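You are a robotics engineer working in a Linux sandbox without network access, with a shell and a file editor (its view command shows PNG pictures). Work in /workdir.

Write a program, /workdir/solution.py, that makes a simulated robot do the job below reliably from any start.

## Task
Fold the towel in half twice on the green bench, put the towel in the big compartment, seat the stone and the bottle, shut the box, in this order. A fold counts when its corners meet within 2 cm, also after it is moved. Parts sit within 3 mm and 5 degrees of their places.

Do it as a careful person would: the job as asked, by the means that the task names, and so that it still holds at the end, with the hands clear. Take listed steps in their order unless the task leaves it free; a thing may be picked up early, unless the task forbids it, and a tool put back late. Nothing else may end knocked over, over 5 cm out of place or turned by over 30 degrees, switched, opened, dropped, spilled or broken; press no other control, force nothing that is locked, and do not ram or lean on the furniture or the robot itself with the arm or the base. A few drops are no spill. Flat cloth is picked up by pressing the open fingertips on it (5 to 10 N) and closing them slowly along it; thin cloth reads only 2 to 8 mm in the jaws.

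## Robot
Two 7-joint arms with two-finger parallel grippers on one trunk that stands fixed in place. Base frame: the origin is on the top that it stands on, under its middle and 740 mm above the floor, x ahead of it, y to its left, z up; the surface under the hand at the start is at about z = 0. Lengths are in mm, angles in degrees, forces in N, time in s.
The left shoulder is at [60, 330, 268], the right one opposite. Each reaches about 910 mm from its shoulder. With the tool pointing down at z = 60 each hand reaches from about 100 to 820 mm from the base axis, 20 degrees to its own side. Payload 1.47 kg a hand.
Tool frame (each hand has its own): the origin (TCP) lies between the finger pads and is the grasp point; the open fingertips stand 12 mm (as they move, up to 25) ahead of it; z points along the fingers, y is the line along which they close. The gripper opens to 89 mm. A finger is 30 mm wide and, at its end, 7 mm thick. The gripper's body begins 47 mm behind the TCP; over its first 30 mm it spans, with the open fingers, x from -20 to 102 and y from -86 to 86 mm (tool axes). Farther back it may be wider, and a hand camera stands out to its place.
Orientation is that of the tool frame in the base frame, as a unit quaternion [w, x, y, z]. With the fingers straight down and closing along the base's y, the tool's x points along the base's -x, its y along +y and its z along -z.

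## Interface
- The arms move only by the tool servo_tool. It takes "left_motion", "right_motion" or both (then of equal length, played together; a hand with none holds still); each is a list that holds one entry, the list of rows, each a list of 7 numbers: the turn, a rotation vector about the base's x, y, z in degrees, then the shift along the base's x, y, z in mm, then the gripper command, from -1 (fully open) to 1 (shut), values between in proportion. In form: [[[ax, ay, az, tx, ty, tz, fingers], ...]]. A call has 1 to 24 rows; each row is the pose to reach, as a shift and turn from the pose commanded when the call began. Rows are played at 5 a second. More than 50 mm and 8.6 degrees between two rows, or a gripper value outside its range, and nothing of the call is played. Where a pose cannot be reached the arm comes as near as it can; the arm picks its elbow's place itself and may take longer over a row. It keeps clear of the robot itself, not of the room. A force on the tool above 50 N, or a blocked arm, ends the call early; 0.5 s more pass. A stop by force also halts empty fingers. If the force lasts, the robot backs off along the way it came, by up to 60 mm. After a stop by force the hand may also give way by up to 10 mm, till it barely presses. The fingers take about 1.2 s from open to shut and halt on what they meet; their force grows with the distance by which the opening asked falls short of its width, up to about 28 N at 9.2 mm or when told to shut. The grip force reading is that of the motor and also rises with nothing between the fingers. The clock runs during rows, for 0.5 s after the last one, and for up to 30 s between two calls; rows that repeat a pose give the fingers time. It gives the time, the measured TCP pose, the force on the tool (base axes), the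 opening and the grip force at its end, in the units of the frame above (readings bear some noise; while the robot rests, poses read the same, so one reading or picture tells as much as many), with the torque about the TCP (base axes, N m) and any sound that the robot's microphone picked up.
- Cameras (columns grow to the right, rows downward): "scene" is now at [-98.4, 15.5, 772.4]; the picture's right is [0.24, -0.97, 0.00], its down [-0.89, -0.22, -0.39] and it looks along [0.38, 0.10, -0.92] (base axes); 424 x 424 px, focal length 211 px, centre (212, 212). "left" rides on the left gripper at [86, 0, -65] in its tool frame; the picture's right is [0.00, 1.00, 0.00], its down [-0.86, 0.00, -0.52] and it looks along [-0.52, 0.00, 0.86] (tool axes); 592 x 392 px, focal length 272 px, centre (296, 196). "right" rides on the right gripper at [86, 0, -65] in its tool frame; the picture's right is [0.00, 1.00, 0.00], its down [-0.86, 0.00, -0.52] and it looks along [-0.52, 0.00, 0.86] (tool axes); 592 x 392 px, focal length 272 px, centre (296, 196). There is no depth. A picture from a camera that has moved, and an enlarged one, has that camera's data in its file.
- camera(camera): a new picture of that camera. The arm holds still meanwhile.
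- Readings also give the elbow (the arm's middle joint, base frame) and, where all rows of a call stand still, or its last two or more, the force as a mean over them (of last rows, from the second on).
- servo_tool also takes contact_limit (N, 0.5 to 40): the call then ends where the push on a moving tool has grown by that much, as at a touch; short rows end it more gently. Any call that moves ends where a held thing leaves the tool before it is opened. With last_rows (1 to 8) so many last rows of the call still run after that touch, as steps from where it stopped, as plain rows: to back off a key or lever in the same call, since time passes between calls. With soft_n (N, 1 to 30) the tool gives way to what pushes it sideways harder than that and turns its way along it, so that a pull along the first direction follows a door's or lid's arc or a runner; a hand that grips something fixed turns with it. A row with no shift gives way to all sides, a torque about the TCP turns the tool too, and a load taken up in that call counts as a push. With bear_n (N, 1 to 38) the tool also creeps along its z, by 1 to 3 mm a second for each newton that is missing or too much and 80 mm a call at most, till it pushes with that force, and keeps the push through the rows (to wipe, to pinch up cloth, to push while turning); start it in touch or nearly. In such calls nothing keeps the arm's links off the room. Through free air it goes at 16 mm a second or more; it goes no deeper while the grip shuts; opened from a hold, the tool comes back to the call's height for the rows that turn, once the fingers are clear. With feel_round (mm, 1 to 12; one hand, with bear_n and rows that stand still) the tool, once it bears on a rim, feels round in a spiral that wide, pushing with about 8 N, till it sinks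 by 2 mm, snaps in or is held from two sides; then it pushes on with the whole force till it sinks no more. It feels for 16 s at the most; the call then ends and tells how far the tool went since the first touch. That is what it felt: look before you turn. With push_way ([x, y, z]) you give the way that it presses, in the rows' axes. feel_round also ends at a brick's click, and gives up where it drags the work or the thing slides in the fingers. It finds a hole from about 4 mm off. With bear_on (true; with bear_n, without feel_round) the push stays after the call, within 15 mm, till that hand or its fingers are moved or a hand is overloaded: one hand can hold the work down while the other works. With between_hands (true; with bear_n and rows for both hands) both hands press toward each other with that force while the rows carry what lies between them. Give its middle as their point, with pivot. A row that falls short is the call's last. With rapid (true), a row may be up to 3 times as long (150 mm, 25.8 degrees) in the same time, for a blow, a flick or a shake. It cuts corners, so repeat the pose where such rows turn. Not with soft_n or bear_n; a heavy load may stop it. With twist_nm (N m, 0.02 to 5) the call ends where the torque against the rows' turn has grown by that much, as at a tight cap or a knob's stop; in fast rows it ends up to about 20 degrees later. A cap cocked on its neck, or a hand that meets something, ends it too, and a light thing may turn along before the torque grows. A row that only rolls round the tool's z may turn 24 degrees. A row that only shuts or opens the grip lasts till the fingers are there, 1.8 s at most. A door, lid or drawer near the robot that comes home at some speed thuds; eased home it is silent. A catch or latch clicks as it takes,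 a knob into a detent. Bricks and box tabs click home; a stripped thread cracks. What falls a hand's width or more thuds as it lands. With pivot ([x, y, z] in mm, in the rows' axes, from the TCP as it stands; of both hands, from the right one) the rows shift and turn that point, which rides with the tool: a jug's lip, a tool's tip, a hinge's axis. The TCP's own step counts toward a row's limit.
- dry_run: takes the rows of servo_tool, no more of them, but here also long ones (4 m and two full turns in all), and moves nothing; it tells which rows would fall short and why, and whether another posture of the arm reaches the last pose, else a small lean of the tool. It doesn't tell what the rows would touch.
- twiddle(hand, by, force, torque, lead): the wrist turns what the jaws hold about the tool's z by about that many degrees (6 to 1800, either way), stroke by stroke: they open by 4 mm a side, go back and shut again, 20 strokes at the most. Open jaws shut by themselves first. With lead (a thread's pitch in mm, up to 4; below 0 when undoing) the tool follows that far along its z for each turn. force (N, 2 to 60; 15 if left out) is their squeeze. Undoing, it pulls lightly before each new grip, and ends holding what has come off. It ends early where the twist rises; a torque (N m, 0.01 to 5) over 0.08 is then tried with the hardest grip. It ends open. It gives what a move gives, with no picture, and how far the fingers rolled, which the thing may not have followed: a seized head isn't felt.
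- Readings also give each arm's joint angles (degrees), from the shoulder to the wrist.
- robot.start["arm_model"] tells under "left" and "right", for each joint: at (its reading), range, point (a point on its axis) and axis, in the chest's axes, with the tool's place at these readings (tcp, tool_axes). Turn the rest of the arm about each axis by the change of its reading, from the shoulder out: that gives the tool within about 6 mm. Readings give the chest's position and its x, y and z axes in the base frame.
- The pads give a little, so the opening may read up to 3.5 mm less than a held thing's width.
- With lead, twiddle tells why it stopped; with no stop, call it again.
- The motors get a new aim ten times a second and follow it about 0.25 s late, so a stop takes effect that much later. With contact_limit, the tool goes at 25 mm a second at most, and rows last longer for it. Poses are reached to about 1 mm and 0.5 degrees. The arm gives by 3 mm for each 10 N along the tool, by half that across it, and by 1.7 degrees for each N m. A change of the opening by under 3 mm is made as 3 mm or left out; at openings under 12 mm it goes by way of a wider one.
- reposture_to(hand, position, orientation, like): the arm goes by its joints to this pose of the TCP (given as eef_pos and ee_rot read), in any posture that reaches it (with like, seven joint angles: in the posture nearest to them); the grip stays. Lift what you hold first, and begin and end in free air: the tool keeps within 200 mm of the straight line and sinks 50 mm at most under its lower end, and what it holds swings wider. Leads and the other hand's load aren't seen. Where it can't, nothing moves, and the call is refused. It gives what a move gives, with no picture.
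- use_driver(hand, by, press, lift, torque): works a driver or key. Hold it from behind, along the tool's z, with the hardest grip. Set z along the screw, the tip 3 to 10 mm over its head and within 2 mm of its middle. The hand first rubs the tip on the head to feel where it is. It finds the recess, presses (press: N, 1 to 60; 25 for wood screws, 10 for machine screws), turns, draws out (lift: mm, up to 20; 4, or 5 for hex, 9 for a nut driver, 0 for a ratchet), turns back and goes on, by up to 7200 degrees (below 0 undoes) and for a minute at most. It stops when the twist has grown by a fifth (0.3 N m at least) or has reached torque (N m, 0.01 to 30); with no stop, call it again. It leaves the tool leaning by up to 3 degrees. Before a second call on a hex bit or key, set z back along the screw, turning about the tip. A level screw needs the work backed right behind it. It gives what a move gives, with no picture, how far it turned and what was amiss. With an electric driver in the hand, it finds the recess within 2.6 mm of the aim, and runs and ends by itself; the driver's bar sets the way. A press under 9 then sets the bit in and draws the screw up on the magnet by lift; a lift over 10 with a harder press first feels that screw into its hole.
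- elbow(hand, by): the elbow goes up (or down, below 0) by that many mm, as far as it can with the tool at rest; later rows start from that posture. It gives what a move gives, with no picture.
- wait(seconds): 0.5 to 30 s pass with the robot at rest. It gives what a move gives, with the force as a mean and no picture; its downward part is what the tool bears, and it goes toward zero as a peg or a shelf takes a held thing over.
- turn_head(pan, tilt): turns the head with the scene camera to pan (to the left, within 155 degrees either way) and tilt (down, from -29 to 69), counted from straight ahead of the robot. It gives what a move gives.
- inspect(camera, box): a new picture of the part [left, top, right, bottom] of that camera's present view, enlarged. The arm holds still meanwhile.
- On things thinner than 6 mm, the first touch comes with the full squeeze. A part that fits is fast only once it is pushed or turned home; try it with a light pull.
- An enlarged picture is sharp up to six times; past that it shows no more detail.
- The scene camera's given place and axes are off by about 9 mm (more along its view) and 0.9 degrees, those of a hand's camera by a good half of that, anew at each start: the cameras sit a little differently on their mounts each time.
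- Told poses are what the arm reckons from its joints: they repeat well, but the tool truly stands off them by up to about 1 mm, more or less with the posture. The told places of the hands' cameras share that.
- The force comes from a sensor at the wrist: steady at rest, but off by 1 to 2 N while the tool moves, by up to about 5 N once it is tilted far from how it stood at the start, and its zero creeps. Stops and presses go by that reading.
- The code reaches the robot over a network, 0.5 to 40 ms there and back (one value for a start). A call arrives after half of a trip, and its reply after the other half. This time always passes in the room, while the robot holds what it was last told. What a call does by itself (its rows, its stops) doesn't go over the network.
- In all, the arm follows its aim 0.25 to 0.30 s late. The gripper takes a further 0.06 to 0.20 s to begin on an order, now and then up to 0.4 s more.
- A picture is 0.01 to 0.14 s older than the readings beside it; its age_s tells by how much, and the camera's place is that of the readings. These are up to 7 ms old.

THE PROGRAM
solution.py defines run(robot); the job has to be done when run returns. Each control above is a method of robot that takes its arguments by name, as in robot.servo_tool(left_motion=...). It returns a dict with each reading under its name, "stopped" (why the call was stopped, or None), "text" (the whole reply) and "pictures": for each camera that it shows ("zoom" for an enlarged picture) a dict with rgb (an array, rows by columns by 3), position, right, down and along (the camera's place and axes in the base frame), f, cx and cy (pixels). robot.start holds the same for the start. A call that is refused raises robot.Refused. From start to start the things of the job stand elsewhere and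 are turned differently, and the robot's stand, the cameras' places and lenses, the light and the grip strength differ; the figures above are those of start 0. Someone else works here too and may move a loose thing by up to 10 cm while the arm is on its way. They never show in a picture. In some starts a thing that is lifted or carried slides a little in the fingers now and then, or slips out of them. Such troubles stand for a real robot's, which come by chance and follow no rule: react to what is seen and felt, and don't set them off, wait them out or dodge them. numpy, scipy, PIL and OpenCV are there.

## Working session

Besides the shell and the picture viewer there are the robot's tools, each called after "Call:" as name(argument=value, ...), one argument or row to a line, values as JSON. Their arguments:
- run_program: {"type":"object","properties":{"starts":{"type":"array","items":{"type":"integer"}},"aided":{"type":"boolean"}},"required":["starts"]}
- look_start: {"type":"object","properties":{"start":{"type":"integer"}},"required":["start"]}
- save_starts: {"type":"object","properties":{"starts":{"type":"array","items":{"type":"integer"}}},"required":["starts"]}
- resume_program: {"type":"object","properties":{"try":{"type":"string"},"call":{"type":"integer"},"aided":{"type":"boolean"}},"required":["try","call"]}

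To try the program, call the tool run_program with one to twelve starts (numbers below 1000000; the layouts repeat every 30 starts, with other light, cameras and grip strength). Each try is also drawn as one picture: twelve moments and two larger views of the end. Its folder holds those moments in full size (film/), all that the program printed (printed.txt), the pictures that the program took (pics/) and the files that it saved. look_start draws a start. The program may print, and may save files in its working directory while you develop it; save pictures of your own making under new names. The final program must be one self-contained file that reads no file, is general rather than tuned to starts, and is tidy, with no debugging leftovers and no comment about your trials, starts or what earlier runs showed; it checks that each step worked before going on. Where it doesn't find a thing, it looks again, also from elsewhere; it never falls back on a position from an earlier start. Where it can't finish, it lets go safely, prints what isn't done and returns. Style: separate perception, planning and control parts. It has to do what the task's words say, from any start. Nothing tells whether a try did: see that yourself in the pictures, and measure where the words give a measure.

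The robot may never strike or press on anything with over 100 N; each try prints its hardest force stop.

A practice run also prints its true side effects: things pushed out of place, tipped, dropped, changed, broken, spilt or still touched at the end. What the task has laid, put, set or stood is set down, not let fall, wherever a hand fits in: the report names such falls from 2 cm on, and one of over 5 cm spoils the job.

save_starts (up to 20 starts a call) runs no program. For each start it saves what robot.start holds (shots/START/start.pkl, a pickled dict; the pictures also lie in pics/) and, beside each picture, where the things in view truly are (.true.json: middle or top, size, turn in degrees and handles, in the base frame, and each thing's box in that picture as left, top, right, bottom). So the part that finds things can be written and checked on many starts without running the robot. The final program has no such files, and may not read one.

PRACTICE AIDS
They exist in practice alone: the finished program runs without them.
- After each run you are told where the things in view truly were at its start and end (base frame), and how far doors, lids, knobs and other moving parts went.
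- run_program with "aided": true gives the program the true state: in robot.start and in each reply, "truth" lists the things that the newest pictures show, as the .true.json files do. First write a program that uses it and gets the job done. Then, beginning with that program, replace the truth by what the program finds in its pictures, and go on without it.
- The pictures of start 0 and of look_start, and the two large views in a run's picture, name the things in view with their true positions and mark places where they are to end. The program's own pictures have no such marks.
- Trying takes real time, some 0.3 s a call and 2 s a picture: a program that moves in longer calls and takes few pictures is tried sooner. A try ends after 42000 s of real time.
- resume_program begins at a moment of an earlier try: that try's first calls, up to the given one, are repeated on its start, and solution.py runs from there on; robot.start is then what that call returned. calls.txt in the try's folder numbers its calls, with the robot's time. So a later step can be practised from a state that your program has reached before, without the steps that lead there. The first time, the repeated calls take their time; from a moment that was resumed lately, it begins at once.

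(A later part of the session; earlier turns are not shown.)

View /workdir/dev/m.png

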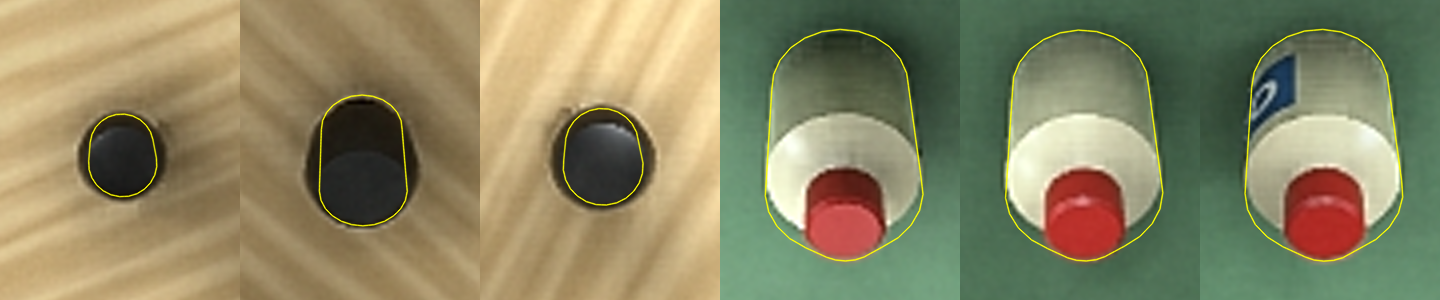

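```bash
cd /workdir/dev; cat > t2.py <<'EOF'
from truth import *
import pickle,time
np.set_printoptions(precision=2,suppress=True,linewidth=200)
cams,_,objs=pickle.load(open('data/calfit.pkl','rb'))[:3]; x=pickle.load(open('data/x3.pkl','rb')); M=x[:36].reshape(6,6); O=x[36:63].reshape(-1,3)
K=[];B=[]
for s in (0,3,13):
    th=things_of(s); bench=rect_of(th['green bench'])
    for i,l in enumerate(pickle.load(open(f'data/cal{s}.pkl','rb'))):
        if l['cam']=='scene': continue
        v=View(l['cam'],l['pic'],M[cams[s,l['cam']]]); col=lambda p:np.median(v.sample(v.colours,v.project(p)),0)
        if l['tag']=='kit box lid':
            o=O[objs[s,l['tag']]]; P=standing(o,o[2]); K.append((v,P))
            if i%2: print(s,i,'knob',col(P.outward(drum(5,25,39))),'lid',col(P.outward(drum(70,11,11))))
        if l['tag']=='cleaning kit box' and i%2:
            o=O[objs[s,l['tag']]]; P=standing(o,o[2]); st=at_height(Rect(np.array([0.0, 92.0]), 0.0, (150, 40)).lattice(10), INSERT_TOP)
            print(s,i,'insert',col(P.outward(st)),'floor',col(P.outward(st*[1,-1,1])))
        if l['tag']=='dropper bottle': B.append((s,v))
# bottle profile
for s in (0,3,13):
    V=[v for a,v in B if a==s]; c=things_of(s)['dropper bottle']['centre'][:2]
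    H0=np.r_[drum(14,0,30)]
    def outl(p):
        for v in V:
            e=silhouette(v,standing(p[:2],0),H0); yield v,v.linear,lambda t,v=v,e=e:v.project(standing(t[:2],0).outward(e*[t[2]/14,t[2]/14,t[3]/30]))
            e=silhouette(v,standing(p[:2],0),drum(6.3,44.9,45)); yield v,v.linear,lambda t,v=v,e=e:v.project(standing(t[:2],0).outward(e*[t[4]/6.3,t[4]/6.3,t[5]/45]))
    print(fit_edges([*c,14,30,6.3,45],np.full(6,3.),outl,(3,2)))
v,P=K[6]; c=v.project(P.point+UP*22).astype(int)
ims=[]
for v,P in K[::2]:
    c=v.project(P.point+UP*22).astype(int); ims.append(cv2.resize((255*(v.rgb[c[1]-25:c[1]+25,c[0]-22:c[0]+22]/255)**.5).astype(np.uint8),None,fx=5,fy=5,interpolation=cv2.INTER_CUBIC))
cv2.imwrite('m.png',np.hstack(ims)[...,::-1])
EOF
python3 t2.py
```

```text
0 5 insert [ 0.53  0.02 -0.06] floor [ 0.48  0.1  -0.09]
0 7 insert [ 0.54  0.03 -0.07] floor [ 0.48  0.09 -0.02]
0 13 knob [ 0.3  -0.19 -1.02] lid [0.46 0.08 0.36]
0 15 knob [ 0.29 -0.27 -0.12] lid [0.47 0.08 0.34]
0 17 knob [ 0.31 -0.22 -0.99] lid [0.47 0.07 0.38]
3 5 insert [ 0.53  0.04 -0.58] floor [0.45 0.07 0.35]
3 7 insert [ 0.53  0.04 -0.64] floor [0.45 0.07 0.26]
3 13 knob [ 0.29 -0.23 -0.59] lid [0.42 0.07 0.43]
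3 15 knob [ 0.31 -0.2  -1.14] lid [0.45 0.08 0.39]
3 17 knob [ 0.29 -0.22 -0.92] lid [0.45 0.08 0.37]
13 5 insert [ 0.53  0.01 -0.16] floor [ 0.49  0.1  -0.23]
13 7 insert [ 0.52  0.02 -0.07] floor [ 0.47  0.09 -0.13]
13 13 knob [ 0.32 -0.2  -0.98] lid [0.48 0.1  0.12]
13 15 knob [ 0.31 -0.22 -1.02] lid [0.48 0.11 0.08]
13 17 knob [ 0.3  -0.23 -0.88] lid [0.48 0.1  0.16]
(array([ 70.67, 541.72,  13.9 ,  30.18,   6.66,  43.88]), np.float64(0.8097826086956522))
(array([ 452.88, -501.96,   13.92,   30.65,    6.88,   44.12]), np.float64(0.8278985507246377))
(array([ 61.38, 116.86,  13.91,  30.53,   6.82,  44.04]), np.float64(0.8260869565217391))
```

View /workdir/dev/m.png

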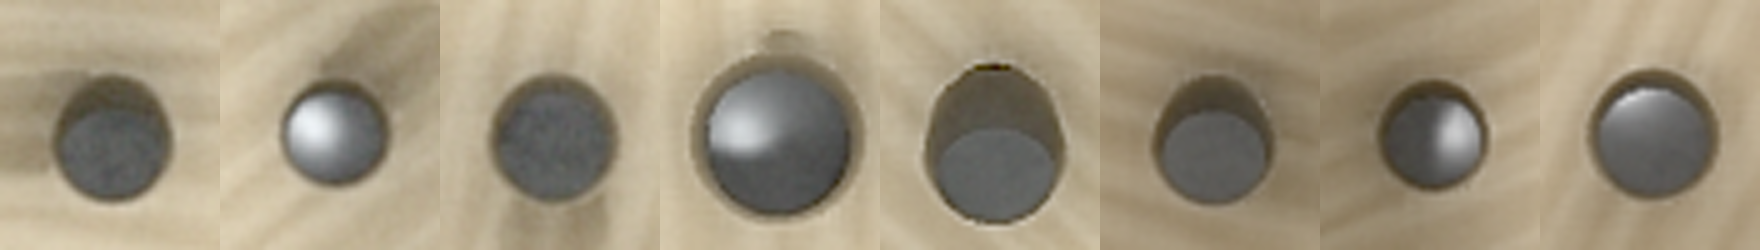

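```bash
cd /workdir; python3 - <<'EOF'
h=open('src/a_head.py').read()
h=h.replace("np.r_[drum(14, 0, 35), drum(6.5, 35, 45)]","np.r_[drum(14, 0, 30.5), drum(6.9, 35, 44.3)]").replace("KNOB = drum(11, 11, 39)","KNOB = drum(14, 11, 39)")
open('src/a_head.py','w').write(h)
c=open('src/c_edges.py').read()
c=c.replace('share_of(view, "dark", pose.outward(drum(5, 25, 39))) > 0.7','share_of(view, "grey", pose.outward(drum(5, 36, 39))) > 0.6')
c=c.replace('''    lights = []
''','''    hues = []
''').replace('''        lights.append(np.median(seen[seen[:, 0] > 0.38, 2]) if (seen[:, 0] > 0.38).any() else 0.0)
    return box if lights[0] < lights[1] else''','''        wood = seen[(seen[:, 0] > 0.38) & (seen[:, 0] < 0.7)]
        hues.append(np.median(wood[:, 0] - wood[:, 1]) if len(wood) else 0.44)
    return box if hues[0] > hues[1] else''').replace("if the dark insert","if the reddish insert")
open('src/c_edges.py','w').write(c)
b=open('src/b_view.py').read()
b=b.replace('''        return (red > 0.14) & (red < 0.44)''','''        if name == "grey":
            return (red > 0.14) & (red < 0.42) & (yellow < -0.1)
        return (red > 0.14) & (red < 0.44)''')
open('src/b_view.py','w').write(b)
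EOF
cat > dev/feas.py <<'EOF'
from truth import *
import time
def jaw_pose(places, facing, jaw, key):
    hand,offset,side,lean=jaw; along,height,tilt=key
    axes = tool_axes(facing - 90*side, -lean, side*tilt)
    tips = at_height(places + along*direction(facing) + offset*left_of(direction(facing)), height + 15*np.sin(np.radians(lean)))
    return Pose(tips - 24.3*axes[...,2], axes)
def stroke_margin(room,places,facing,jaws,keys):
    m=np.full(len(places),99.); last=None
    for key in keys:
        live=m>0; q={}
        for jaw in jaws:
            p=jaw_pose(places[live],facing[live],jaw,key); q[jaw[0]]=j=upright_posture(jaw[0],p)
            m[live]=np.min([m[live],joint_slack(j)*2,np.nan_to_num(j[:,3]-30,nan=-9)*2,room_gap(jaw[0],j,room.walls),things_gap(p,20,room.things.values())],0)
        if len(jaws)==2: m[live]=np.minimum(m[live],arms_gap(q['left'],q['right'])*3+15)
        w=np.zeros((len(places),len(jaws))); w[live]=np.stack([j[:,6] for j in q.values()],1)
        if last is not None: m[np.abs(w-last).max(1)>120]=-1
        last=w
    return m
def free_map(room):
    g=Grid([330,0],np.array([420,800]),8.); P=g.points
    return g,np.min([-room.bench.distance(P)]+[t.distance(P) for t in list(room.things.values())+FEET],0)
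def sheet_margin(fm,places,facing,al,ac):
    L=Rect(np.array([np.mean(al),np.mean(ac)]),0,(np.ptp(al),np.ptp(ac))).lattice(45); d=direction(facing)[:,None]
    return fm[0].read(fm[1],places[:,None]+L[:,:1]*d+L[:,1:]*left_of(d),-99).min(1)
S=np.array(list(itertools.product(range(0,680,20),range(-480,481,20),range(0,360,15))),float); PL,FA=S[:,:2],S[:,2]
def pair(hands,offs,leans): return [(hands[0],offs[0],1,leans[0]),(hands[1],offs[1],-1,leans[1])]
def cls(places,facing,hands):
    th=wrap(facing+(90 if hands[0]=='left' else -90)-90)+90
    return np.where(th<heading(places-SHOULDER['right'][:2]),0,np.where(th>heading(places-SHOULDER['left'][:2])+180,2,1))
def fold2(room,pl,fa):
    best=np.full(len(pl),-99.); d=direction(fa)
    for e in (1,-1):
        p2=pl+left_of(d)*152*e; f2=fa-90*e   # origin at the open corner
        for hands in (HANDS,HANDS[::-1]):
            jaws=pair(hands,(-48,-136),(0,22)) if e>0 else pair(hands,(136,48),(22,0))
            best=np.maximum(best,stroke_margin(room,p2,f2,jaws,[(15,3,0),(140,100,0),(255,10,-30)]))
    return best
if __name__=='__main__':
  for s in range(20):
    th=things_of(s); b=rect_of(th['green bench']); u=left_of(direction(b.yaw)); u=u*np.sign(u[0]); t0=time.time(); out=[]
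    for keep in (('cleaning kit box','kit box lid'),('cleaning kit box',)):
        room=Room(b,[(b.centre+u*325,-u)] if b.centre[0]>235 else [(b.centre-u*325,u)],{k:rect_of(th[k]) for k in keep}); fm=free_map(room)
        F=np.full(3,-9.); Lm=np.full(3,-9.)
        m0=sheet_margin(fm,PL,FA,(-190,30),(-155,155)); ok=m0>0; pl,fa=PL[ok],FA[ok]
        for hands in (HANDS,HANDS[::-1]):
            m=np.minimum(m0[ok],stroke_margin(room,pl,fa,pair(hands,(102,-102),(0,0)),[(40,285,0),(-215,115,0),(-35,7,-30)])); k=m>0
            m=np.minimum(m[k],fold2(room,pl[k],fa[k])); c=cls(pl[k],fa[k],hands)
            for i in range(3): F[i]=max(F[i],m[c==i].max(initial=-9))
        for e in (1,-1):   # corner on the left (1) or right of the hold; origin at the corner
            m0=sheet_margin(fm,PL,FA,(-20,330),(10*e,-240*e)); ok=m0>0; pl,fa=PL[ok],FA[ok]
            for hands in (HANDS,HANDS[::-1]):
                m=np.minimum(m0[ok],stroke_margin(room,pl,fa,pair(hands,sorted((-40*e,-130*e))[::-1],(12,12)),[(375,335,0),(190,170,0),(0,6,0)])); k=m>0
                for h2 in (HANDS,HANDS[::-1]):
                    p2=pl[k]+direction(fa[k])*125; f2=fa[k]-90*e
                    m2=np.minimum(m[k],stroke_margin(room,p2,f2,pair(h2,(102,-102),(0,0)),[(15,3,0),(100,285,0)])); c=cls(p2,f2,h2)
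                    for i in range(3): Lm[i]=max(Lm[i],m2[c==i].max(initial=-9))
        out.append(f'fold {F.round()} lay {Lm.round()}')
    print(s,*out,f'{time.time()-t0:.1f}')
EOF
python3 dev/build.py; cd dev; python3 feas.py
```

```text
0 fold [-9. -9. -9.] lay [-9. -9. -9.] fold [-9. -0. -9.] lay [-9. 13. -9.] 2.1
1 fold [-9. -9. -9.] lay [-9. -9. -9.] fold [-1. 26. -1.] lay [21. 58. 21.] 4.5
2 fold [-1. -9. -1.] lay [-9. 32. -9.] fold [-1. -9. -1.] lay [-9. 32. -9.] 1.7
3 fold [-9. -9. -9.] lay [-9. -9. -9.] fold [-9. -9. -9.] lay [-9. -9. -9.] 1.8
4 fold [-9. -9. -1.] lay [-9.  8. -1.] fold [-9. -9. -1.] lay [-9.  8. -1.] 2.0
5 fold [-1. -3. -1.] lay [-9. -9. -9.] fold [-1. 25. -1.] lay [ 2. 33.  2.] 2.2
6 fold [-9. -9. -9.] lay [-9. -9. -9.] fold [-9. -9. -9.] lay [-9. -5. -9.] 1.8
7 fold [-1.  9. -1.] lay [17. 22. 18.] fold [-1. 14. -1.] lay [17. 57. 18.] 3.9
8 fold [-9. -9. -9.] lay [-9. -9. -9.] fold [-9. -9. -9.] lay [-9.  4. -1.] 1.7
9 fold [-9. -9. -9.] lay [-9. -9. -9.] fold [-9. -9. -9.] lay [-9. -9. -9.] 1.7
10 fold [-9. -9. -1.] lay [-9. 20. -1.] fold [-9. -9. -1.] lay [-9. 20. -1.] 1.8
11 fold [-9. -0. -9.] lay [-9. -9. -9.] fold [-1. 26. -1.] lay [18. 58. 18.] 4.0
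12 fold [-1. -1. -1.] lay [ 4. 27.  4.] fold [-1. -1. -1.] lay [ 4. 27.  4.] 2.0
13 fold [-1. 10. -1.] lay [18.  4. 18.] fold [-1. 26. -1.] lay [18. 58. 18.] 3.5
14 fold [-1. 17. -1.] lay [19. 11. 19.] fold [-1. 26. -1.] lay [21. 58. 21.] 3.7
15 fold [-9. -9. -9.] lay [-9.  5. -1.] fold [-9. -9. -9.] lay [-9.  5. -1.] 1.6
16 fold [-9. -9. -9.] lay [-9. -9. -9.] fold [-9. -9. -9.] lay [-9. -9. -9.] 1.6
17 fold [-1. -0. -1.] lay [ 4. 29.  3.] fold [-1. -0. -1.] lay [ 4. 38.  3.] 3.0
18 fold [-9. -9. -9.] lay [-9. 10. -1.] fold [-9. -9. -9.] lay [-9. 10. -1.] 1.8
19 fold [-1. 15. -1.] lay [21. 52. 18.] fold [-1. 26. -1.] lay [26. 58. 26.] 5.8
```

```bash
cd /workdir/dev; python3 - <<'EOF'
s=open('feas.py').read()
s=s.replace('''            p=jaw_pose(places[live],facing[live],jaw,key); q[jaw[0]]=j=upright_posture(jaw[0],p)
            m[live]=np.min([m[live],joint_slack(j)*2,np.nan_to_num(j[:,3]-30,nan=-9)*2,room_gap(jaw[0],j,room.walls),things_gap(p,20,room.things.values())],0)
''','''            pl,fa=places[live],facing[live]; best=np.full(len(pl),-99.); J=np.full((len(pl),7),np.nan)
            for tilt in key[2]:
                k=np.where(best<20)[0]
                p=jaw_pose(pl[k],fa[k],jaw,(*key[:2],tilt)); j=upright_posture(jaw[0],p)
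                mm=np.min([joint_slack(j)*3,np.nan_to_num(j[:,3]-30,nan=-9)*2,room_gap(jaw[0],j,room.walls),things_gap(p,20,room.things.values())],0)
                up=mm>best[k]; best[k[up]]=mm[up]; J[k[up]]=j[up]
            q[jaw[0]]=J; m[live]=np.minimum(m[live],best)
''')
s=s.replace("[(15,3,0),(140,100,0),(255,10,-30)]","[(15,3,[0]),(140,100,ANY),(255,10,LAND)]").replace("[(40,285,0),(-215,115,0),(-35,7,-30)]","[(40,285,ANY),(-215,115,ANY),(-35,7,LAND)]").replace("[(375,335,0),(190,170,0),(0,6,0)]","[(375,335,ANY),(190,170,ANY),(0,6,[0,20,-20])]").replace("[(15,3,0),(100,285,0)]","[(15,3,[0]),(100,285,ANY)]")
s=s.replace("def free_map","ANY=[0,20,-20,40,-40]; LAND=[-25,0]\ndef free_map").replace("(-20,330),(10*e,-240*e)","(-20,290),(10*e,-220*e)").replace("(-190,30)","(-180,10)")
open('feas.py','w').write(s)
EOF
python3 feas.py
```

```text
0 fold [ 0. -0.  6.] lay [ 9. -9.  9.] fold [ 7. 39.  9.] lay [37. 33. 38.] 5.1
1 fold [ 5. 12.  4.] lay [26. 19. 26.] fold [21. 45. 21.] lay [58. 58. 58.] 10.1
2 fold [-1. 18. -1.] lay [ 6. 32.  7.] fold [-1. 18. -1.] lay [ 6. 32.  7.] 3.5
3 fold [ 2. 10.  5.] lay [17. 36. 32.] fold [ 2. 10.  5.] lay [17. 36. 32.] 4.5
4 fold [ 0. 37. -0.] lay [22. 45. 23.] fold [ 0. 37. -0.] lay [22. 45. 25.] 5.3
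5 fold [-1.  7. -1.] lay [23.  8. 23.] fold [-1. 45. -0.] lay [52. 58. 54.] 5.1
6 fold [ 5. 17.  5.] lay [14. 20.  3.] fold [ 5. 34.  5.] lay [20. 36. 35.] 4.2
7 fold [18. 22. 21.] lay [51. 35. 55.] fold [23. 45. 21.] lay [54. 58. 55.] 9.9
8 fold [-1.  7. -1.] lay [8. 6. 2.] fold [-1. 32. -0.] lay [17. 41. 25.] 3.8
9 fold [-1. 16. -1.] lay [11. 29. 17.] fold [-1. 16. -1.] lay [11. 33. 21.] 3.8
10 fold [-1. 28. -1.] lay [18. 48. 18.] fold [-1. 28. -1.] lay [18. 48. 18.] 4.5
11 fold [ 1. 20.  5.] lay [30. 19. 33.] fold [19. 45. 17.] lay [57. 58. 56.] 8.7
12 fold [-1. 31. -1.] lay [20. 46. 20.] fold [-1. 31. -1.] lay [20. 46. 20.] 4.8
13 fold [19. 20. 18.] lay [54. 29. 54.] fold [19. 45. 19.] lay [58. 58. 58.] 8.5
14 fold [19. 19. 18.] lay [41. 26. 51.] fold [22. 45. 21.] lay [58. 58. 58.] 9.2
15 fold [-1. 30. -1.] lay [ 9. 36. 12.] fold [-1. 30. -1.] lay [ 9. 36. 19.] 4.4
16 fold [-9.  5.  7.] lay [-1. -9. -2.] fold [-9. 15.  7.] lay [ 7. 34. 33.] 3.7
17 fold [21. 33. 21.] lay [37. 37. 48.] fold [21. 45. 21.] lay [49. 53. 48.] 8.4
18 fold [ 7. 31.  5.] lay [21. 36.  9.] fold [ 7. 41.  5.] lay [21. 50. 28.] 5.0
19 fold [19. 45. 21.] lay [52. 58. 54.] fold [31. 45. 31.] lay [58. 58. 58.] 14.7
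```

```bash
cd /workdir; python3 - <<'EOF'
s=open('src/e_arm.py').read()
old=s[s.index('def things_gap'):s.index('def straight')]
s=s.replace(old,'''def reach_slack(joints):
    """How much farther the arm could stretch."""
    return np.nan_to_num(649.0 * (1 - np.cos(np.radians(joints[..., 3] - 22.9) / 2)) - 3.0, nan=-99.0)


def things_gap(pose, local_points, prisms):
    """Least distance from the prisms of points that ride with the tool."""
    points = pose.point[..., None, :] + local_points @ np.swapaxes(pose.axes, -1, -2)
    gap = np.full(points.shape[:-2], 999.0)
    for prism in prisms:
        gap = np.minimum(gap, np.maximum(prism.distance(points), points[..., 2] - prism.height).min(-1))
    return np.nan_to_num(gap, nan=-99.0)


''')
open('src/e_arm.py','w').write(s)
f=open('src/f_route.py').read()
f='''

@dataclass
class Room:
    """What the arms have to keep clear of: walls as (point, inward normal) and named prisms on the bench."""
    bench: Rect
    walls: list
    prisms: dict

    def without(self, *names):
        return replace(self, prisms={name: prism for name, prism in self.prisms.items() if name not in names})

    def with_open_box(self):
        """The same room with the four walls of the box in place of its whole body."""
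        box = self.prisms["box"]
        length, width = box.size
        sides = [((end * (length - BOX_WALL) / 2, 0), (BOX_WALL, width)) for end in (-1, 1)]
        sides += [((0, end * (width - BOX_WALL) / 2), (length, BOX_WALL)) for end in (-1, 1)]
        walls = {index: Rect(box.outward(middle), box.yaw, size, box.height) for index, (middle, size) in enumerate(sides)}
        return replace(self, prisms={**self.without("box").prisms, **walls})

    def clearance(self, points):
        """How far points on the bench lie from its edge and from all that stands on it."""
        return np.min([-self.bench.distance(points)] + [prism.distance(points) for prism in [*self.prisms.values(), *FEET]], 0)


def posture_gap(hand, joints, room, other_joints, opening=FULL_OPENING, load=None):
    """Least distance of a travelling arm from everything; `load` has points of a held thing, in tool axes."""
    tool = arm_chain(hand, joints)[2]
    prisms = [*room.prisms.values(), disc((0, 0), 2000.0)]
    gaps = [room_gap(hand, joints, room.walls), things_gap(tool, gripper_points(opening), prisms),
            arms_gap(*((joints, other_joints) if hand == "left" else (other_joints, joints)))]
    if load is not None:
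        walls = [Rect(point - 500 * normal, heading(normal), (1000, 4000), 2000.0) for point, normal in room.walls]
        gaps.append(things_gap(tool, load, prisms + walls + FEET + [disc((-30, 0), 50, 500)]))
    return np.min(gaps, axis=0)


'''+f[f.index('def tucked_posture'):]
open('src/f_route.py','w').write(f)
h=open('src/a_head.py').read()
h=h.replace('''        return Pose(self.outward(local.point), self.axes @ local.axes)
''','''        return Pose(self.outward(local.point), self.axes @ local.axes)

    def __getitem__(self, index):
        return Pose(self.point[index], self.axes[index])
''').replace("dataclass, field, replace","dataclass, replace")
h=h.replace('''    @property
    def centre(self):
        return self.prism.centre
''','''    @property
    def centre(self):
        return self.prism.centre

    @property
    def skin(self):
        """Points all over its top and its underside."""
        low = self.pose.outward(HULLS[self.name])[:, 2].min()
        return np.concatenate([at_height(self.prism.lattice(45), z) for z in (low, self.prism.height)])
''')
open('src/a_head.py','w').write(h)
EOF
cat > src/g_parts.py <<'EOF'


# ======================================================================================
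# Planning: looking, and moving the rigid things
# ======================================================================================

HOVER = {"stone": 90.0, "bottle": 90.0, "lid": 130.0}
GRIP_WIDTH = {"stone": 25.0, "bottle": 28.0, "lid": 28.0}
APPROACH_OPENING = 56.0
TIP_HEIGHT = 16.0


def looking_posture(hand, target, distance, room, joints, other_joints, avoid=None):
    """The posture nearest to `joints` in which the hand's camera looks at `target`, from elsewhere than `avoid`."""
    yaws, pitches = np.array(list(itertools.product(range(0, 360, 15), (22, 36, 8, -10)))).T
    axes = tool_axes(yaws, pitches)
    cameras = target - axes @ (distance * unit([-0.34, 0, 0.94]))
    postures = upright_posture(hand, Pose(cameras - axes @ [86.0, 0, -65.0], axes))
    gaps = np.min([posture_gap(hand, postures, room, other_joints) - 15, joint_slack(postures) - 3, reach_slack(postures)], 0)
    costs = (np.abs(postures - joints) @ [1, 1, 0, 1, 0.5, 0.5, 0.4]) + 6 * np.abs(pitches - 22)
    if avoid is not None:
        costs = costs + 600 * (axes[:, :, 0] @ avoid.axes[:, 0] > 0.3)
    return postures[np.argmin(np.where(gaps > 0, costs, np.inf))] if gaps.max() > 0 else None


def grips_of(thing):
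    """The ways to hold a thing, as poses of the tool in the thing's axes, with a cost for each."""
    reach = tip_length(GRIP_WIDTH[thing.name])
    if not thing.upright:
        turns, pitches = np.array([(0, -28), (0, -22), (180, 28), (180, 45), (180, 60)]).T
        axes = tool_axes(turns, pitches)
        return Pose([0, 0, 21.0] - axes[..., 2] * (reach - 2.0), axes), np.abs(pitches)
    step = 180 if thing.name == "stone" else 15
    turns, pitches = np.array(list(itertools.product(range(0, 360, step), (0, 14, -14, 28, -28)))).T
    axes = tool_axes(turns, pitches)
    return Pose([0, 0, TIP_HEIGHT + 4.0 * (thing.name == "lid")] - axes[..., 2] * reach, axes), 3.0 * np.abs(pitches)


def access(hand, tools, room, opening, hover):
    """How well the hand gets down to each of these poses; positive where it can."""
    margin = np.minimum(3 * things_gap(tools, gripper_points(opening), [*room.prisms.values(), *FEET]), 40.0)
    margin[things_gap(tools, gripper_points(opening), [disc((0, 0), 2000.0)]) < 1.5] = -1.0
    for lift in (0.0, hover):
        joints = upright_posture(hand, tools.shifted(lift * UP))
        pair = {hand: joints, other(hand): resting_posture(other(hand))}
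        margin = np.min([margin, 3 * (joint_slack(joints) - 2), reach_slack(joints), room_gap(hand, joints, room.walls) - 5,
                         arms_gap(pair["left"], pair["right"]) - 20, np.nan_to_num(3 * (joints[..., 5] - 6))], 0)
    return margin


def seat_poses(name, box):
    """The poses in which a thing sits in its place; round and even things have several."""
    return [box.pose.then(standing(SEATS[name], yaw, SEATS[name][2])) for yaw in range(0, 360, 15 if name == "bottle" else 180)]


@dataclass
class Carry:
    hand: str
    grip: Pose
    goal: Pose
    worth: float


def plan_carry(thing, goals, room, level=False, enough=np.inf):
    """The best hand and grip to take a thing to one of `goals`, or the first that is good `enough`; else None."""
    grips, costs = grips_of(thing)
    room = room.without(thing.name).with_open_box()
    taking = {hand: access(hand, thing.pose.then(grips), room, APPROACH_OPENING, HOVER[thing.name]) for hand in HANDS}
    best = None
    for goal in goals:
        for hand in HANDS:
            usable = np.flatnonzero((taking[hand] > 0) & ~(level & (costs > 0)))
            if len(usable):
                setting = access(hand, goal.then(grips[usable]), room, GRIP_WIDTH[thing.name] + 6, HOVER[thing.name])
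                worth = np.where(setting > 0, np.minimum(setting, 15) + taking[hand][usable] - costs[usable], -np.inf)
                if worth.max() > (best.worth if best else -np.inf):
                    best = Carry(hand, grips[usable[worth.argmax()]], goal, worth.max())
        if best and best.worth >= enough:
            break
    return best


def free_poses(thing, room, cost_of):
    """Upright poses of a thing on free parts of the bench, the cheapest first; `cost_of` judges its outline."""
    room = room.without(thing.name)
    outline = Thing(thing.name, standing((0, 0), 0)).prism.lattice(40)
    big = thing.name == "lid"
    found = []
    for yaw in thing.yaw + np.arange(0, 360, 15 if big else 60):
        spots = room.bench.lattice(20 if big else 35)
        points = spots[:, None] + outline @ turn(2, yaw)[:2, :2].T
        clearance = room.clearance(points).min(1)
        costs = cost_of(points) - 0.5 * clearance.clip(max=30 if big else 70) + 0.05 * abs(wrap(yaw - thing.yaw))
        free = clearance > (8 if big else 35)
        found += [(cost, *spot, yaw) for cost, spot in zip(costs[free], spots[free])]
    return (standing((x, y), yaw) for _, x, y, yaw in sorted(found))


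def plan_relay(thing, box, room):
    """A carry to a spot on the bench from which one hand can take the thing to its seat."""
    shoulder = min(SHOULDER.values(), key=lambda point: norm(point[:2] - box.centre))[:2]

    def cost_of(points):
        spots = points.mean(1)
        return np.abs(norm(spots - shoulder) - 400) + 0.5 * norm(spots - thing.centre)

    goals = free_poses(thing, room, cost_of)
    for _ in range(40):
        carry = plan_carry(thing, goals, room, enough=-np.inf)
        if carry is None or plan_carry(Thing(thing.name, carry.goal), seat_poses(thing.name, box), room, level=True):
            return carry
    return None
EOF
python3 - <<'EOF'
s=open('/workdir/src/h_control.py').read()
s=s.replace('''            if stopped or fell_short:
                raise (Slipped if "left the" in stopped or "slip" in stopped else Trouble)(stopped or "out of reach")
''','''            if stopped or fell_short:
                raise Trouble(stopped or "out of reach")
''').replace('''class Slipped(Trouble):
    """What a hand held has left it."""


''','')
s=s.replace('''    def grip(self''','''    def settle(self, hand, goal):
        """Moves to `goal` and takes up what the arm falls short of it."""
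        self.move({hand: goal}, settle=1)
        pose = self.pose(hand)
        self.move({hand: Pose(2 * goal.point - pose.point, goal.axes @ pose.axes.T @ goal.axes)}, settle=1)

    def grip(self''')
s+='''

class Eyes:
    """Takes the pictures and learns how the cameras sit on their mounts."""

    def __init__(self, arms):
        self.arms = arms
        self.mounts = {name: [] for name in (*HANDS, "scene")}
        self.last = {}

    def _view(self, name, picture):
        mount = np.median(self.mounts[name], axis=0) if self.mounts[name] else np.zeros(6)
        return View(picture, mount, self.last[name].bench_tint if name in self.last else None)

    def look(self, name):
        view = self._view(name, self.arms.robot.camera(camera=name)["pictures"][name])
        if name in HANDS and self.arms.width(name) > FULL_OPENING - 1 and len(self.mounts[name]) < 7:
            mount = hand_camera_mount(view, self.arms.pose(name), self.arms.width(name))
            if mount is not None:
                self.mounts[name].append(mount)
                view = view.mounted(np.median(self.mounts[name], axis=0))
        self.last[name] = view
        return view

    def enlarge(self, centre, radius):
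        """The scene camera's picture of the bench round `centre`."""
        whole = self.last["scene"]
        pixels = whole.project(drum(radius, 0, 40) + at_height(centre, 0.0))
        size = np.array(whole.rgb.shape[1::-1])
        side = min(np.ptp(pixels, axis=0).max(), size.min())
        first = ((pixels.min(0) + pixels.max(0) - side) / 2).clip(0, size - side)
        box = [int(value) for value in (*first, *(first + side))]
        return self._view("scene", self.arms.robot.inspect(camera="scene", box=box)["pictures"]["zoom"])


class Workplace:
    """Keeps what is known about the bench and takes the hands safely about it."""

    def __init__(self, robot):
        self.arms = Arms(robot)
        self.eyes = Eyes(self.arms)
        self.bench = self.wall = self.towel = None
        self.things = {}

    @property
    def room(self):
        prisms = {name: thing.prism for name, thing in self.things.items()}
        if self.towel is not None:
            prisms["towel"] = self.towel.prism
        if not {"box", "lid"} <= set(prisms):
            prisms["unseen"] = replace(self.bench, height=65.0)
        point, normal = self.wall
        return Room(self.bench, [(point + normal * (20.0 if self.eyes.mounts["scene"] else 50.0), normal)], prisms)

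    def go(self, hand, joints, load=None):
        arms = self.arms
        room = self.room.without(load.name) if load else self.room
        points = arms.pose(hand).inward(load.skin) if load else None
        if np.abs(joints - arms.joints(hand)).max() < 1.0:
            return
        route = find_route(hand, arms.joints(hand), joints, lambda postures: posture_gap(
            hand, postures, room, arms.joints(other(hand)), arms.opening[hand], points))
        if route is None:
            raise Trouble(f"no clear way for the {hand} arm")
        for posture in route:
            arms.reposture(hand, posture)

    def travel(self, hand, pose, load=None):
        joints = upright_posture(hand, pose)
        if joint_slack(joints) < 0:
            raise Trouble(f"the {hand} arm cannot take that pose")
        self.go(hand, joints, load)

    def rise(self, *hands):
        low = {hand: self.arms.aim[hand].at(125.0) for hand in hands if self.arms.aim[hand].point[2] < 115.0}
        if low:
            self.arms.move(low)

    def rest(self, *hands):
        """Takes the hands out of the way, first the one that is nearer to its own side."""
        self.rise(*hands)
        for hand in sorted(hands, key=lambda hand: norm(self.arms.aim[hand].point - SHOULDER[hand])):
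            self.go(hand, resting_posture(hand))

    def look_at(self, target, distance=340.0, elsewhere=False):
        """A hand camera's picture of a point."""
        arms = self.arms
        for hand in sorted(HANDS, key=lambda hand: norm(target - SHOULDER[hand])):
            joints = looking_posture(hand, target, distance, self.room, arms.joints(hand), resting_posture(other(hand)),
                                     arms.pose(hand) if elsewhere else None)
            if joints is not None:
                self.rest(other(hand))
                self.rise(hand)
                self.go(hand, joints)
                if arms.opening[hand] < FULL_OPENING - 0.5:
                    arms.grip({hand: FULL_OPENING})
                return self.eyes.look(hand)
        return self.eyes.enlarge(target, 200.0)

    def _note(self, views, names):
        """Notes where the views show the named things."""
        found = [find_thing(view, name, self.bench) for view in views for name in names]
        for thing, _ in sorted(found, key=lambda match: -match[1]):
            if thing and thing.name not in self.things and all(
                    known.prism.distance(thing.centre) > 0 for known in self.things.values()):
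                self.things[thing.name] = turn_insert_ahead(views, thing) if thing.name == "box" else thing

    def search(self, names, looks):
        """Looks for things anew: with the head, then with the hands wherever the bare bench has not been seen."""
        for name in names:
            self.things.pop(name, None)
        self.rest(*HANDS)
        views = overview = [self.eyes.enlarge(self.bench.outward((along, 0.0)), 330.0) for along in (-290.0, 0.0, 290.0)]
        unseen = replace(self.bench, size=np.subtract(self.bench.size, 60)).lattice(20)
        for looks_left in range(looks, -1, -1):
            self._note(views, [name for name in names if name not in self.things])
            for view in views:
                points = at_height(unseen, 0.0)
                unseen = unseen[(view.sample(view.material("bench"), view.project(points)) < 0.5) | (view.pixel_size(points) > 2.4)]
            hidden = unseen[self.room.without("unseen", "towel").clearance(unseen) > 12]
            if set(names) <= set(self.things) or not len(hidden) or not looks_left:
                break
            near = norm(hidden[:, None] - hidden) < 130
            spot = hidden[near[near.sum(1).argmax()]].mean(0)
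            views = [self.look_at(at_height(spot, 0.0))]
            unseen = unseen[norm(unseen - spot) > 110]
        return overview

    def measure(self, name):
        """Looks at a thing from near by; searches for it if it is not where it was."""
        for attempt in range(4):
            if name not in self.things or attempt == 2:
                self.search([name], 10)
            if name not in self.things:
                break
            view = self.look_at(at_height(self.things[name].centre, 20.0), 340.0 if name in ("box", "lid") else 240.0, attempt % 2)
            if self.recognise(view, name):
                return self.things[name]
        raise Trouble(f"the {name} was not found")

    def recognise(self, view, name):
        """Brings a thing's pose up to date from a view. Returns whether the view shows it."""
        known = self.things[name]
        thing, support = fit_thing([view], name, (*known.centre, known.yaw), standing if known.upright else lying)
        if support < 0.5 or not looks_right(view, thing):
            thing, _ = find_thing(view, name, disc(known.centre, 220.0))
        if thing:
            self.things[name] = turn_insert_ahead([view], thing) if name == "box" else thing
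        return thing is not None

    def survey(self):
        self.arms.reply = self.arms.robot.turn_head(pan=0.0, tilt=62.0)
        self.bench, self.wall = find_bench(self.eyes.look("scene"))
        self.rest(*HANDS)
        self.arms.reply = self.arms.robot.turn_head(pan=float(self.bench.centre[1] / 15), tilt=62.0)
        self.bench, self.wall = find_bench(self.eyes.look("scene"))
        overview = self.search(list(HULLS), 5)
        self.eyes.mounts["scene"] = [scene_camera_mount(overview, [self.measure("lid"), self.measure("box")])]
        self.eyes.last["scene"] = self.eyes.last["scene"].mounted(self.eyes.mounts["scene"][0])
        self.bench, self.wall = find_bench(self.eyes.last["scene"])
'''
open('/workdir/src/h_control.py','w').write(s)
b=open('/workdir/src/b_view.py').read()
b=b.replace("def __init__(self, name, picture, mount, bench_tint=None):\n        self.name = name\n","def __init__(self, picture, mount, bench_tint=None):\n")
open('/workdir/src/b_view.py','w').write(b)
EOF
cat >> src/c_edges.py <<'EOF'


def fit_held(view, tool, thing):
    """How a held thing has slid along the pads from where it is thought to be: (x, z, turn) in tool axes."""
    hull, local = HULLS[thing.name], tool.inverse().then(thing.pose)
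    fingers = ndimage.binary_dilation(view.material("dark") & view.material("grey"), iterations=3)
    image = np.where(fingers[..., None], np.nan, view.linear)

    def outlines(slide):
        edges = silhouette(view, tool.then(slid(local, slide)), hull)
        yield view, image, lambda trial: view.project(tool.then(slid(local, trial)).outward(edges))

    return fit_edges(np.zeros(3), np.array([4.0, 4.0, 6.0]), outlines, (16, 6, 2))


def slid(local, slide):
    pivot = np.array([0.0, 0.0, 18.0])
    return Pose(pivot + [slide[0], 0.0, slide[1]], turn(1, slide[2])).then(local.shifted(-pivot))
EOF
cat > src/i_parts.py <<'EOF'


class Packer:
    """Handles the stone, the bottle and the lid."""

    def __init__(self, place):
        self.place, self.arms, self.eyes = place, place.arms, place.eyes
        self.hand = self.name = self.hold = self.first_slide = None

    @property
    def held(self):
        return Thing(self.name, self.arms.pose(self.hand).then(self.hold))

    def _check_grip(self):
        if not -5.0 < self.arms.width(self.hand) - GRIP_WIDTH[self.name] < 3.0:
            raise Trouble(f"the {self.name} is not in the fingers")

    def _take(self, name, plan):
        """Takes a thing as `plan(thing)` says, after a look from right above it, and lifts it."""
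        place, arms = self.place, self.arms
        place.measure(name)
        for _ in range(4):
            before = place.things[name]
            carry = plan(before)
            if carry is None:
                raise Trouble(f"no hand gets at the {name}")
            hand = carry.hand
            place.rest(other(hand))
            place.travel(hand, before.pose.then(carry.grip).shifted(HOVER[name] * UP))
            if arms.opening[hand] < FULL_OPENING - 0.5:
                arms.grip({hand: FULL_OPENING})
            if not place.recognise(self.eyes.look(hand), name):
                place.measure(name)
            elif norm(place.things[name].centre - before.centre) < 8 and abs(wrap(place.things[name].yaw - before.yaw)) < 8:
                break
        else:
            raise Trouble(f"the {name} does not stay put")
        thing = place.things[name]
        grasp = thing.pose.then(carry.grip)
        arms.opening[hand] = APPROACH_OPENING
        arms.settle(hand, grasp.shifted(36.0 * UP))
        if arms.shift(hand, -36.0 * UP, step=6.0, contact_limit=6.0):
            raise Trouble(f"the fingers met something beside the {name}")
        self.hand, self.name = hand, name
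        arms.grip({hand: 0.0})
        self.hold = arms.pose(hand).inverse().then(thing.pose)
        self.hold.point[1] = 0.0
        self.hold.axes = carry.grip.axes.T
        self._check_grip()
        self.first_slide, _ = fit_held(self.eyes.look(hand), arms.pose(hand), self.held)
        arms.shift(hand, HOVER[name] * UP, step=25.0)
        self._check_grip()
        return carry

    def _look_at_hold(self):
        """Takes into account how the thing has slid in the fingers. Returns the picture."""
        self._check_grip()
        view = self.eyes.look(self.hand)
        slide, support = fit_held(view, self.arms.pose(self.hand), self.held)
        return view

    def _lower(self, goal, drop):
        """Brings the thing down to `goal` from `drop` above it. Returns how far above it the thing has stopped."""
        arms, hand = self.arms, self.hand
        arms.settle(hand, goal.then(self.hold.inverse()).shifted(drop * UP))
        arms.shift(hand, -(drop + 6.0) * UP, step=3.0, contact_limit=4.0)
        return self.held.pose.point[2] - goal.point[2]

    def _let_go(self):
        arms, hand = self.arms, self.hand
        self.place.things[self.name] = self.held
        arms.grip({hand: GRIP_WIDTH[self.name] + 8.0})
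        self.name = None
        arms.shift(hand, 85.0 * UP, step=30.0)

    def put_aside(self, name, plan):
        carry = self._take(name, plan)
        self.place.travel(carry.hand, carry.goal.then(carry.grip).shifted(HOVER[name] * UP), self.held)
        self._look_at_hold()
        self._lower(carry.goal, 12.0)
        self._let_go()

    def seat(self, name):
        place, arms = self.place, self.arms

        def to_seat(thing):
            return plan_carry(thing, seat_poses(name, place.things["box"]), place.room, level=True)

        place.measure("box")
        if not to_seat(place.measure(name)):
            self.put_aside(name, lambda thing: plan_relay(thing, place.things["box"], place.room))
        carry = self._take(name, to_seat)
        hand = carry.hand
        place.travel(hand, carry.goal.then(carry.grip).shifted(HOVER[name] * UP), self.held)
        view = self._look_at_hold()
        box = place.things["box"]
        seen, support = fit_thing([view], "box", (*box.centre, box.yaw))
        note("box again", seen.centre - box.centre, seen.yaw - box.yaw, support)
        high = self._lower(carry.goal, 24.0)
        note("high", high, arms.force(hand))
        if high > 2.0:
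            arms.play({hand: [arms.aim[hand]] * 3}, bear_n=10.0, feel_round=4.0)
            note("felt", self.held.pose.point - carry.goal.point, arms.reply["text"][-300:])
        self.eyes.look(hand)
        self._let_go()
        self.eyes.look(hand)
EOF
cat > dev/tail.py <<'EOF'
import sys, time, pickle, traceback, functools
np.set_printoptions(precision=1, suppress=True, linewidth=220)
_S = dict(t0=time.time(), truth={}, n=0, place=None, calls=0)
def note(*a):
    p = _S['place']
    with open('log.txt', 'a') as f: print(f"[{_S['calls']} {p.arms.reply['time'] if p else 0:.0f}s]", *[round(float(x), 2) if isinstance(x, (float, np.floating)) else x for x in a], file=f)
class Spy:
    def __init__(s, r): s.r = r; s.start = r.start; s.Refused = r.Refused
    def __getattr__(s, k):
        def call(**kw):
            _S['calls'] += 1
            out = getattr(s.r, k)(**kw)
            for t in out.get('truth') or []: _S['truth'][t['name']] = t
            if out['stopped'] and 'as much as' not in out['stopped']: note('STOP', k, out['stopped'])
            for l in out['text'].split('\n'):
                if 'sound' in l or 'thud' in l or 'heard' in l: note('SOUND', l)
            if k in ('camera', 'inspect'):
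                p = _S['place']; pic = list(out['pictures'].values())[0]; m = p.eyes.mounts[kw['camera']]
                pickle.dump(dict(pic=pic, cam=kw['camera'], mount=np.median(m, 0) if m else np.zeros(6), truth=out.get('truth'), tool={h: (p.arms.pose(h).point, p.arms.pose(h).axes, p.arms.width(h)) for h in HANDS}), open(f"v{_S['calls']:03d}.pkl", 'wb'))
            return out
        return call
def brief(x):
    if isinstance(x, Thing): return f"{x.name}@{x.pose.point} {x.yaw:.1f}{'' if x.upright else ' lying'}"
    if isinstance(x, Carry): return f"carry {x.hand} to {x.goal.point} worth {x.worth:.0f}"
    if isinstance(x, (tuple, list)): return '(' + ','.join(brief(y) for y in x) + ')'
    if isinstance(x, (float, np.floating)): return f'{x:.2f}'
    if isinstance(x, (str, int, bool, np.bool_, np.ndarray)) or x is None: return str(x)
    return '.'
def trace(owner, name):
    f = owner[name] if isinstance(owner, dict) else getattr(owner, name)
    @functools.wraps(f)
    def g(*a, **k):
        t = time.process_time(); out = f(*a, **k); note(name, *[x for x in a if isinstance(x, str)], '->', brief(out), f'cpu {time.process_time()-t:.1f}'); return out
    owner.__setitem__(name, g) if isinstance(owner, dict) else setattr(owner, name, g)
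EOF
cat > dev/rigid.py <<'EOF'
for n in ('fit_held','plan_relay'): trace(globals(), n)
trace(Workplace, 'measure'); trace(Packer, '_take')
def run(robot):
    place = _S['place'] = Workplace(Spy(robot))
    try:
        place.survey(); note('bench', place.bench, place.wall, place.eyes.mounts['scene'], brief(list(place.things.values())))
        packer = Packer(place)
        for name in ('stone', 'bottle', 'lid'): packer.seat(name)
        place.look_at(at_height(place.things['box'].centre, 60.))
    except Exception: note(traceback.format_exc()); print(traceback.format_exc()[-200:])
EOF
python3 dev/build.py dev/tail.py dev/rigid.py; cat > dev/fake.py <<'EOF'
from truth import *
def room_of(s):
    th=things_of(s); b=rect_of(th['green bench']); u=left_of(direction(b.yaw)); u=u*np.sign(u[0])
    things={n:Thing(n,standing(th[k]['centre'],th[k]['yaw'])) for n,k in NAMES.items() if k in th}
    return Room(b,[(b.centre+u*325,-u)] if b.centre[0]>235 else [(b.centre-u*325,u)],{n:t.prism for n,t in things.items()}),things
EOF
cd dev; cat > t1.py <<'EOF'
from fake import *
import time
for s in range(20):
    room,things=room_of(s); out=[]; t0=time.time()
    for n in ('stone','bottle','lid'):
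        if n not in things: continue
        c=plan_carry(things[n],seat_poses(n,things['box']),room,level=True)
        if c: out.append(f'{n} {c.hand[0]} {c.worth:.0f}')
        else:
            c=plan_relay(things[n],things['box'],room); out.append(f'{n} relay '+(f'{c.hand[0]} {c.worth:.0f} {c.goal.point[:2].round()}' if c else 'NONE'))
    print(s,out,round(time.time()-t0,1))
EOF
python3 t1.py
```

```text
0 ['stone r 16', 'bottle relay l 5 [136.  61.]', 'lid l 29'] 0.4
1 ['stone relay l 31 [116.  73.]', 'lid r 55'] 0.1
2 ['stone l 55', 'bottle r 54', 'lid relay r 4 [138. -88.]'] 2.3
3 ['stone r 28', 'bottle r 55', 'lid r 55'] 0.2
4 ['stone l 55', 'bottle relay l -12 [133. -65.]', 'lid r 55'] 0.4
5 ['stone l 55', 'bottle relay r 55 [293.   2.]', 'lid l 55'] 0.6
6 ['stone r 55', 'bottle r 55', 'lid r 32'] 0.2
7 ['stone r 18', 'lid l 55'] 0.1
8 ['stone r 52', 'bottle relay NONE', 'lid relay r 6 [ 181. -143.]'] 15.3
9 ['stone r 55', 'bottle l 47', 'lid r 55'] 0.2
10 ['stone l 40', 'bottle r 33', 'lid r 27'] 0.2
11 ['stone relay l 16 [ 410. -140.]', 'bottle relay NONE', 'lid r 55'] 4.9
12 ['stone relay r -50 [167. -55.]', 'bottle r 55', 'lid r 33'] 0.3
13 ['stone r 55', 'bottle r 19', 'lid r 38'] 0.2
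14 ['stone r 21', 'bottle r 55', 'lid r 55'] 0.4
15 ['stone r 55', 'bottle relay r -41 [113. -93.]', 'lid r 55'] 0.4
16 ['stone l 55', 'bottle r 55', 'lid r 55'] 0.2
17 ['stone relay l -33 [122.  76.]', 'bottle relay l -60 [122.  76.]', 'lid l 55'] 0.5
18 ['stone l 55', 'bottle r 55', 'lid r 51'] 0.2
19 ['stone relay NONE', 'bottle r 55', 'lid r 55'] 0.4
```

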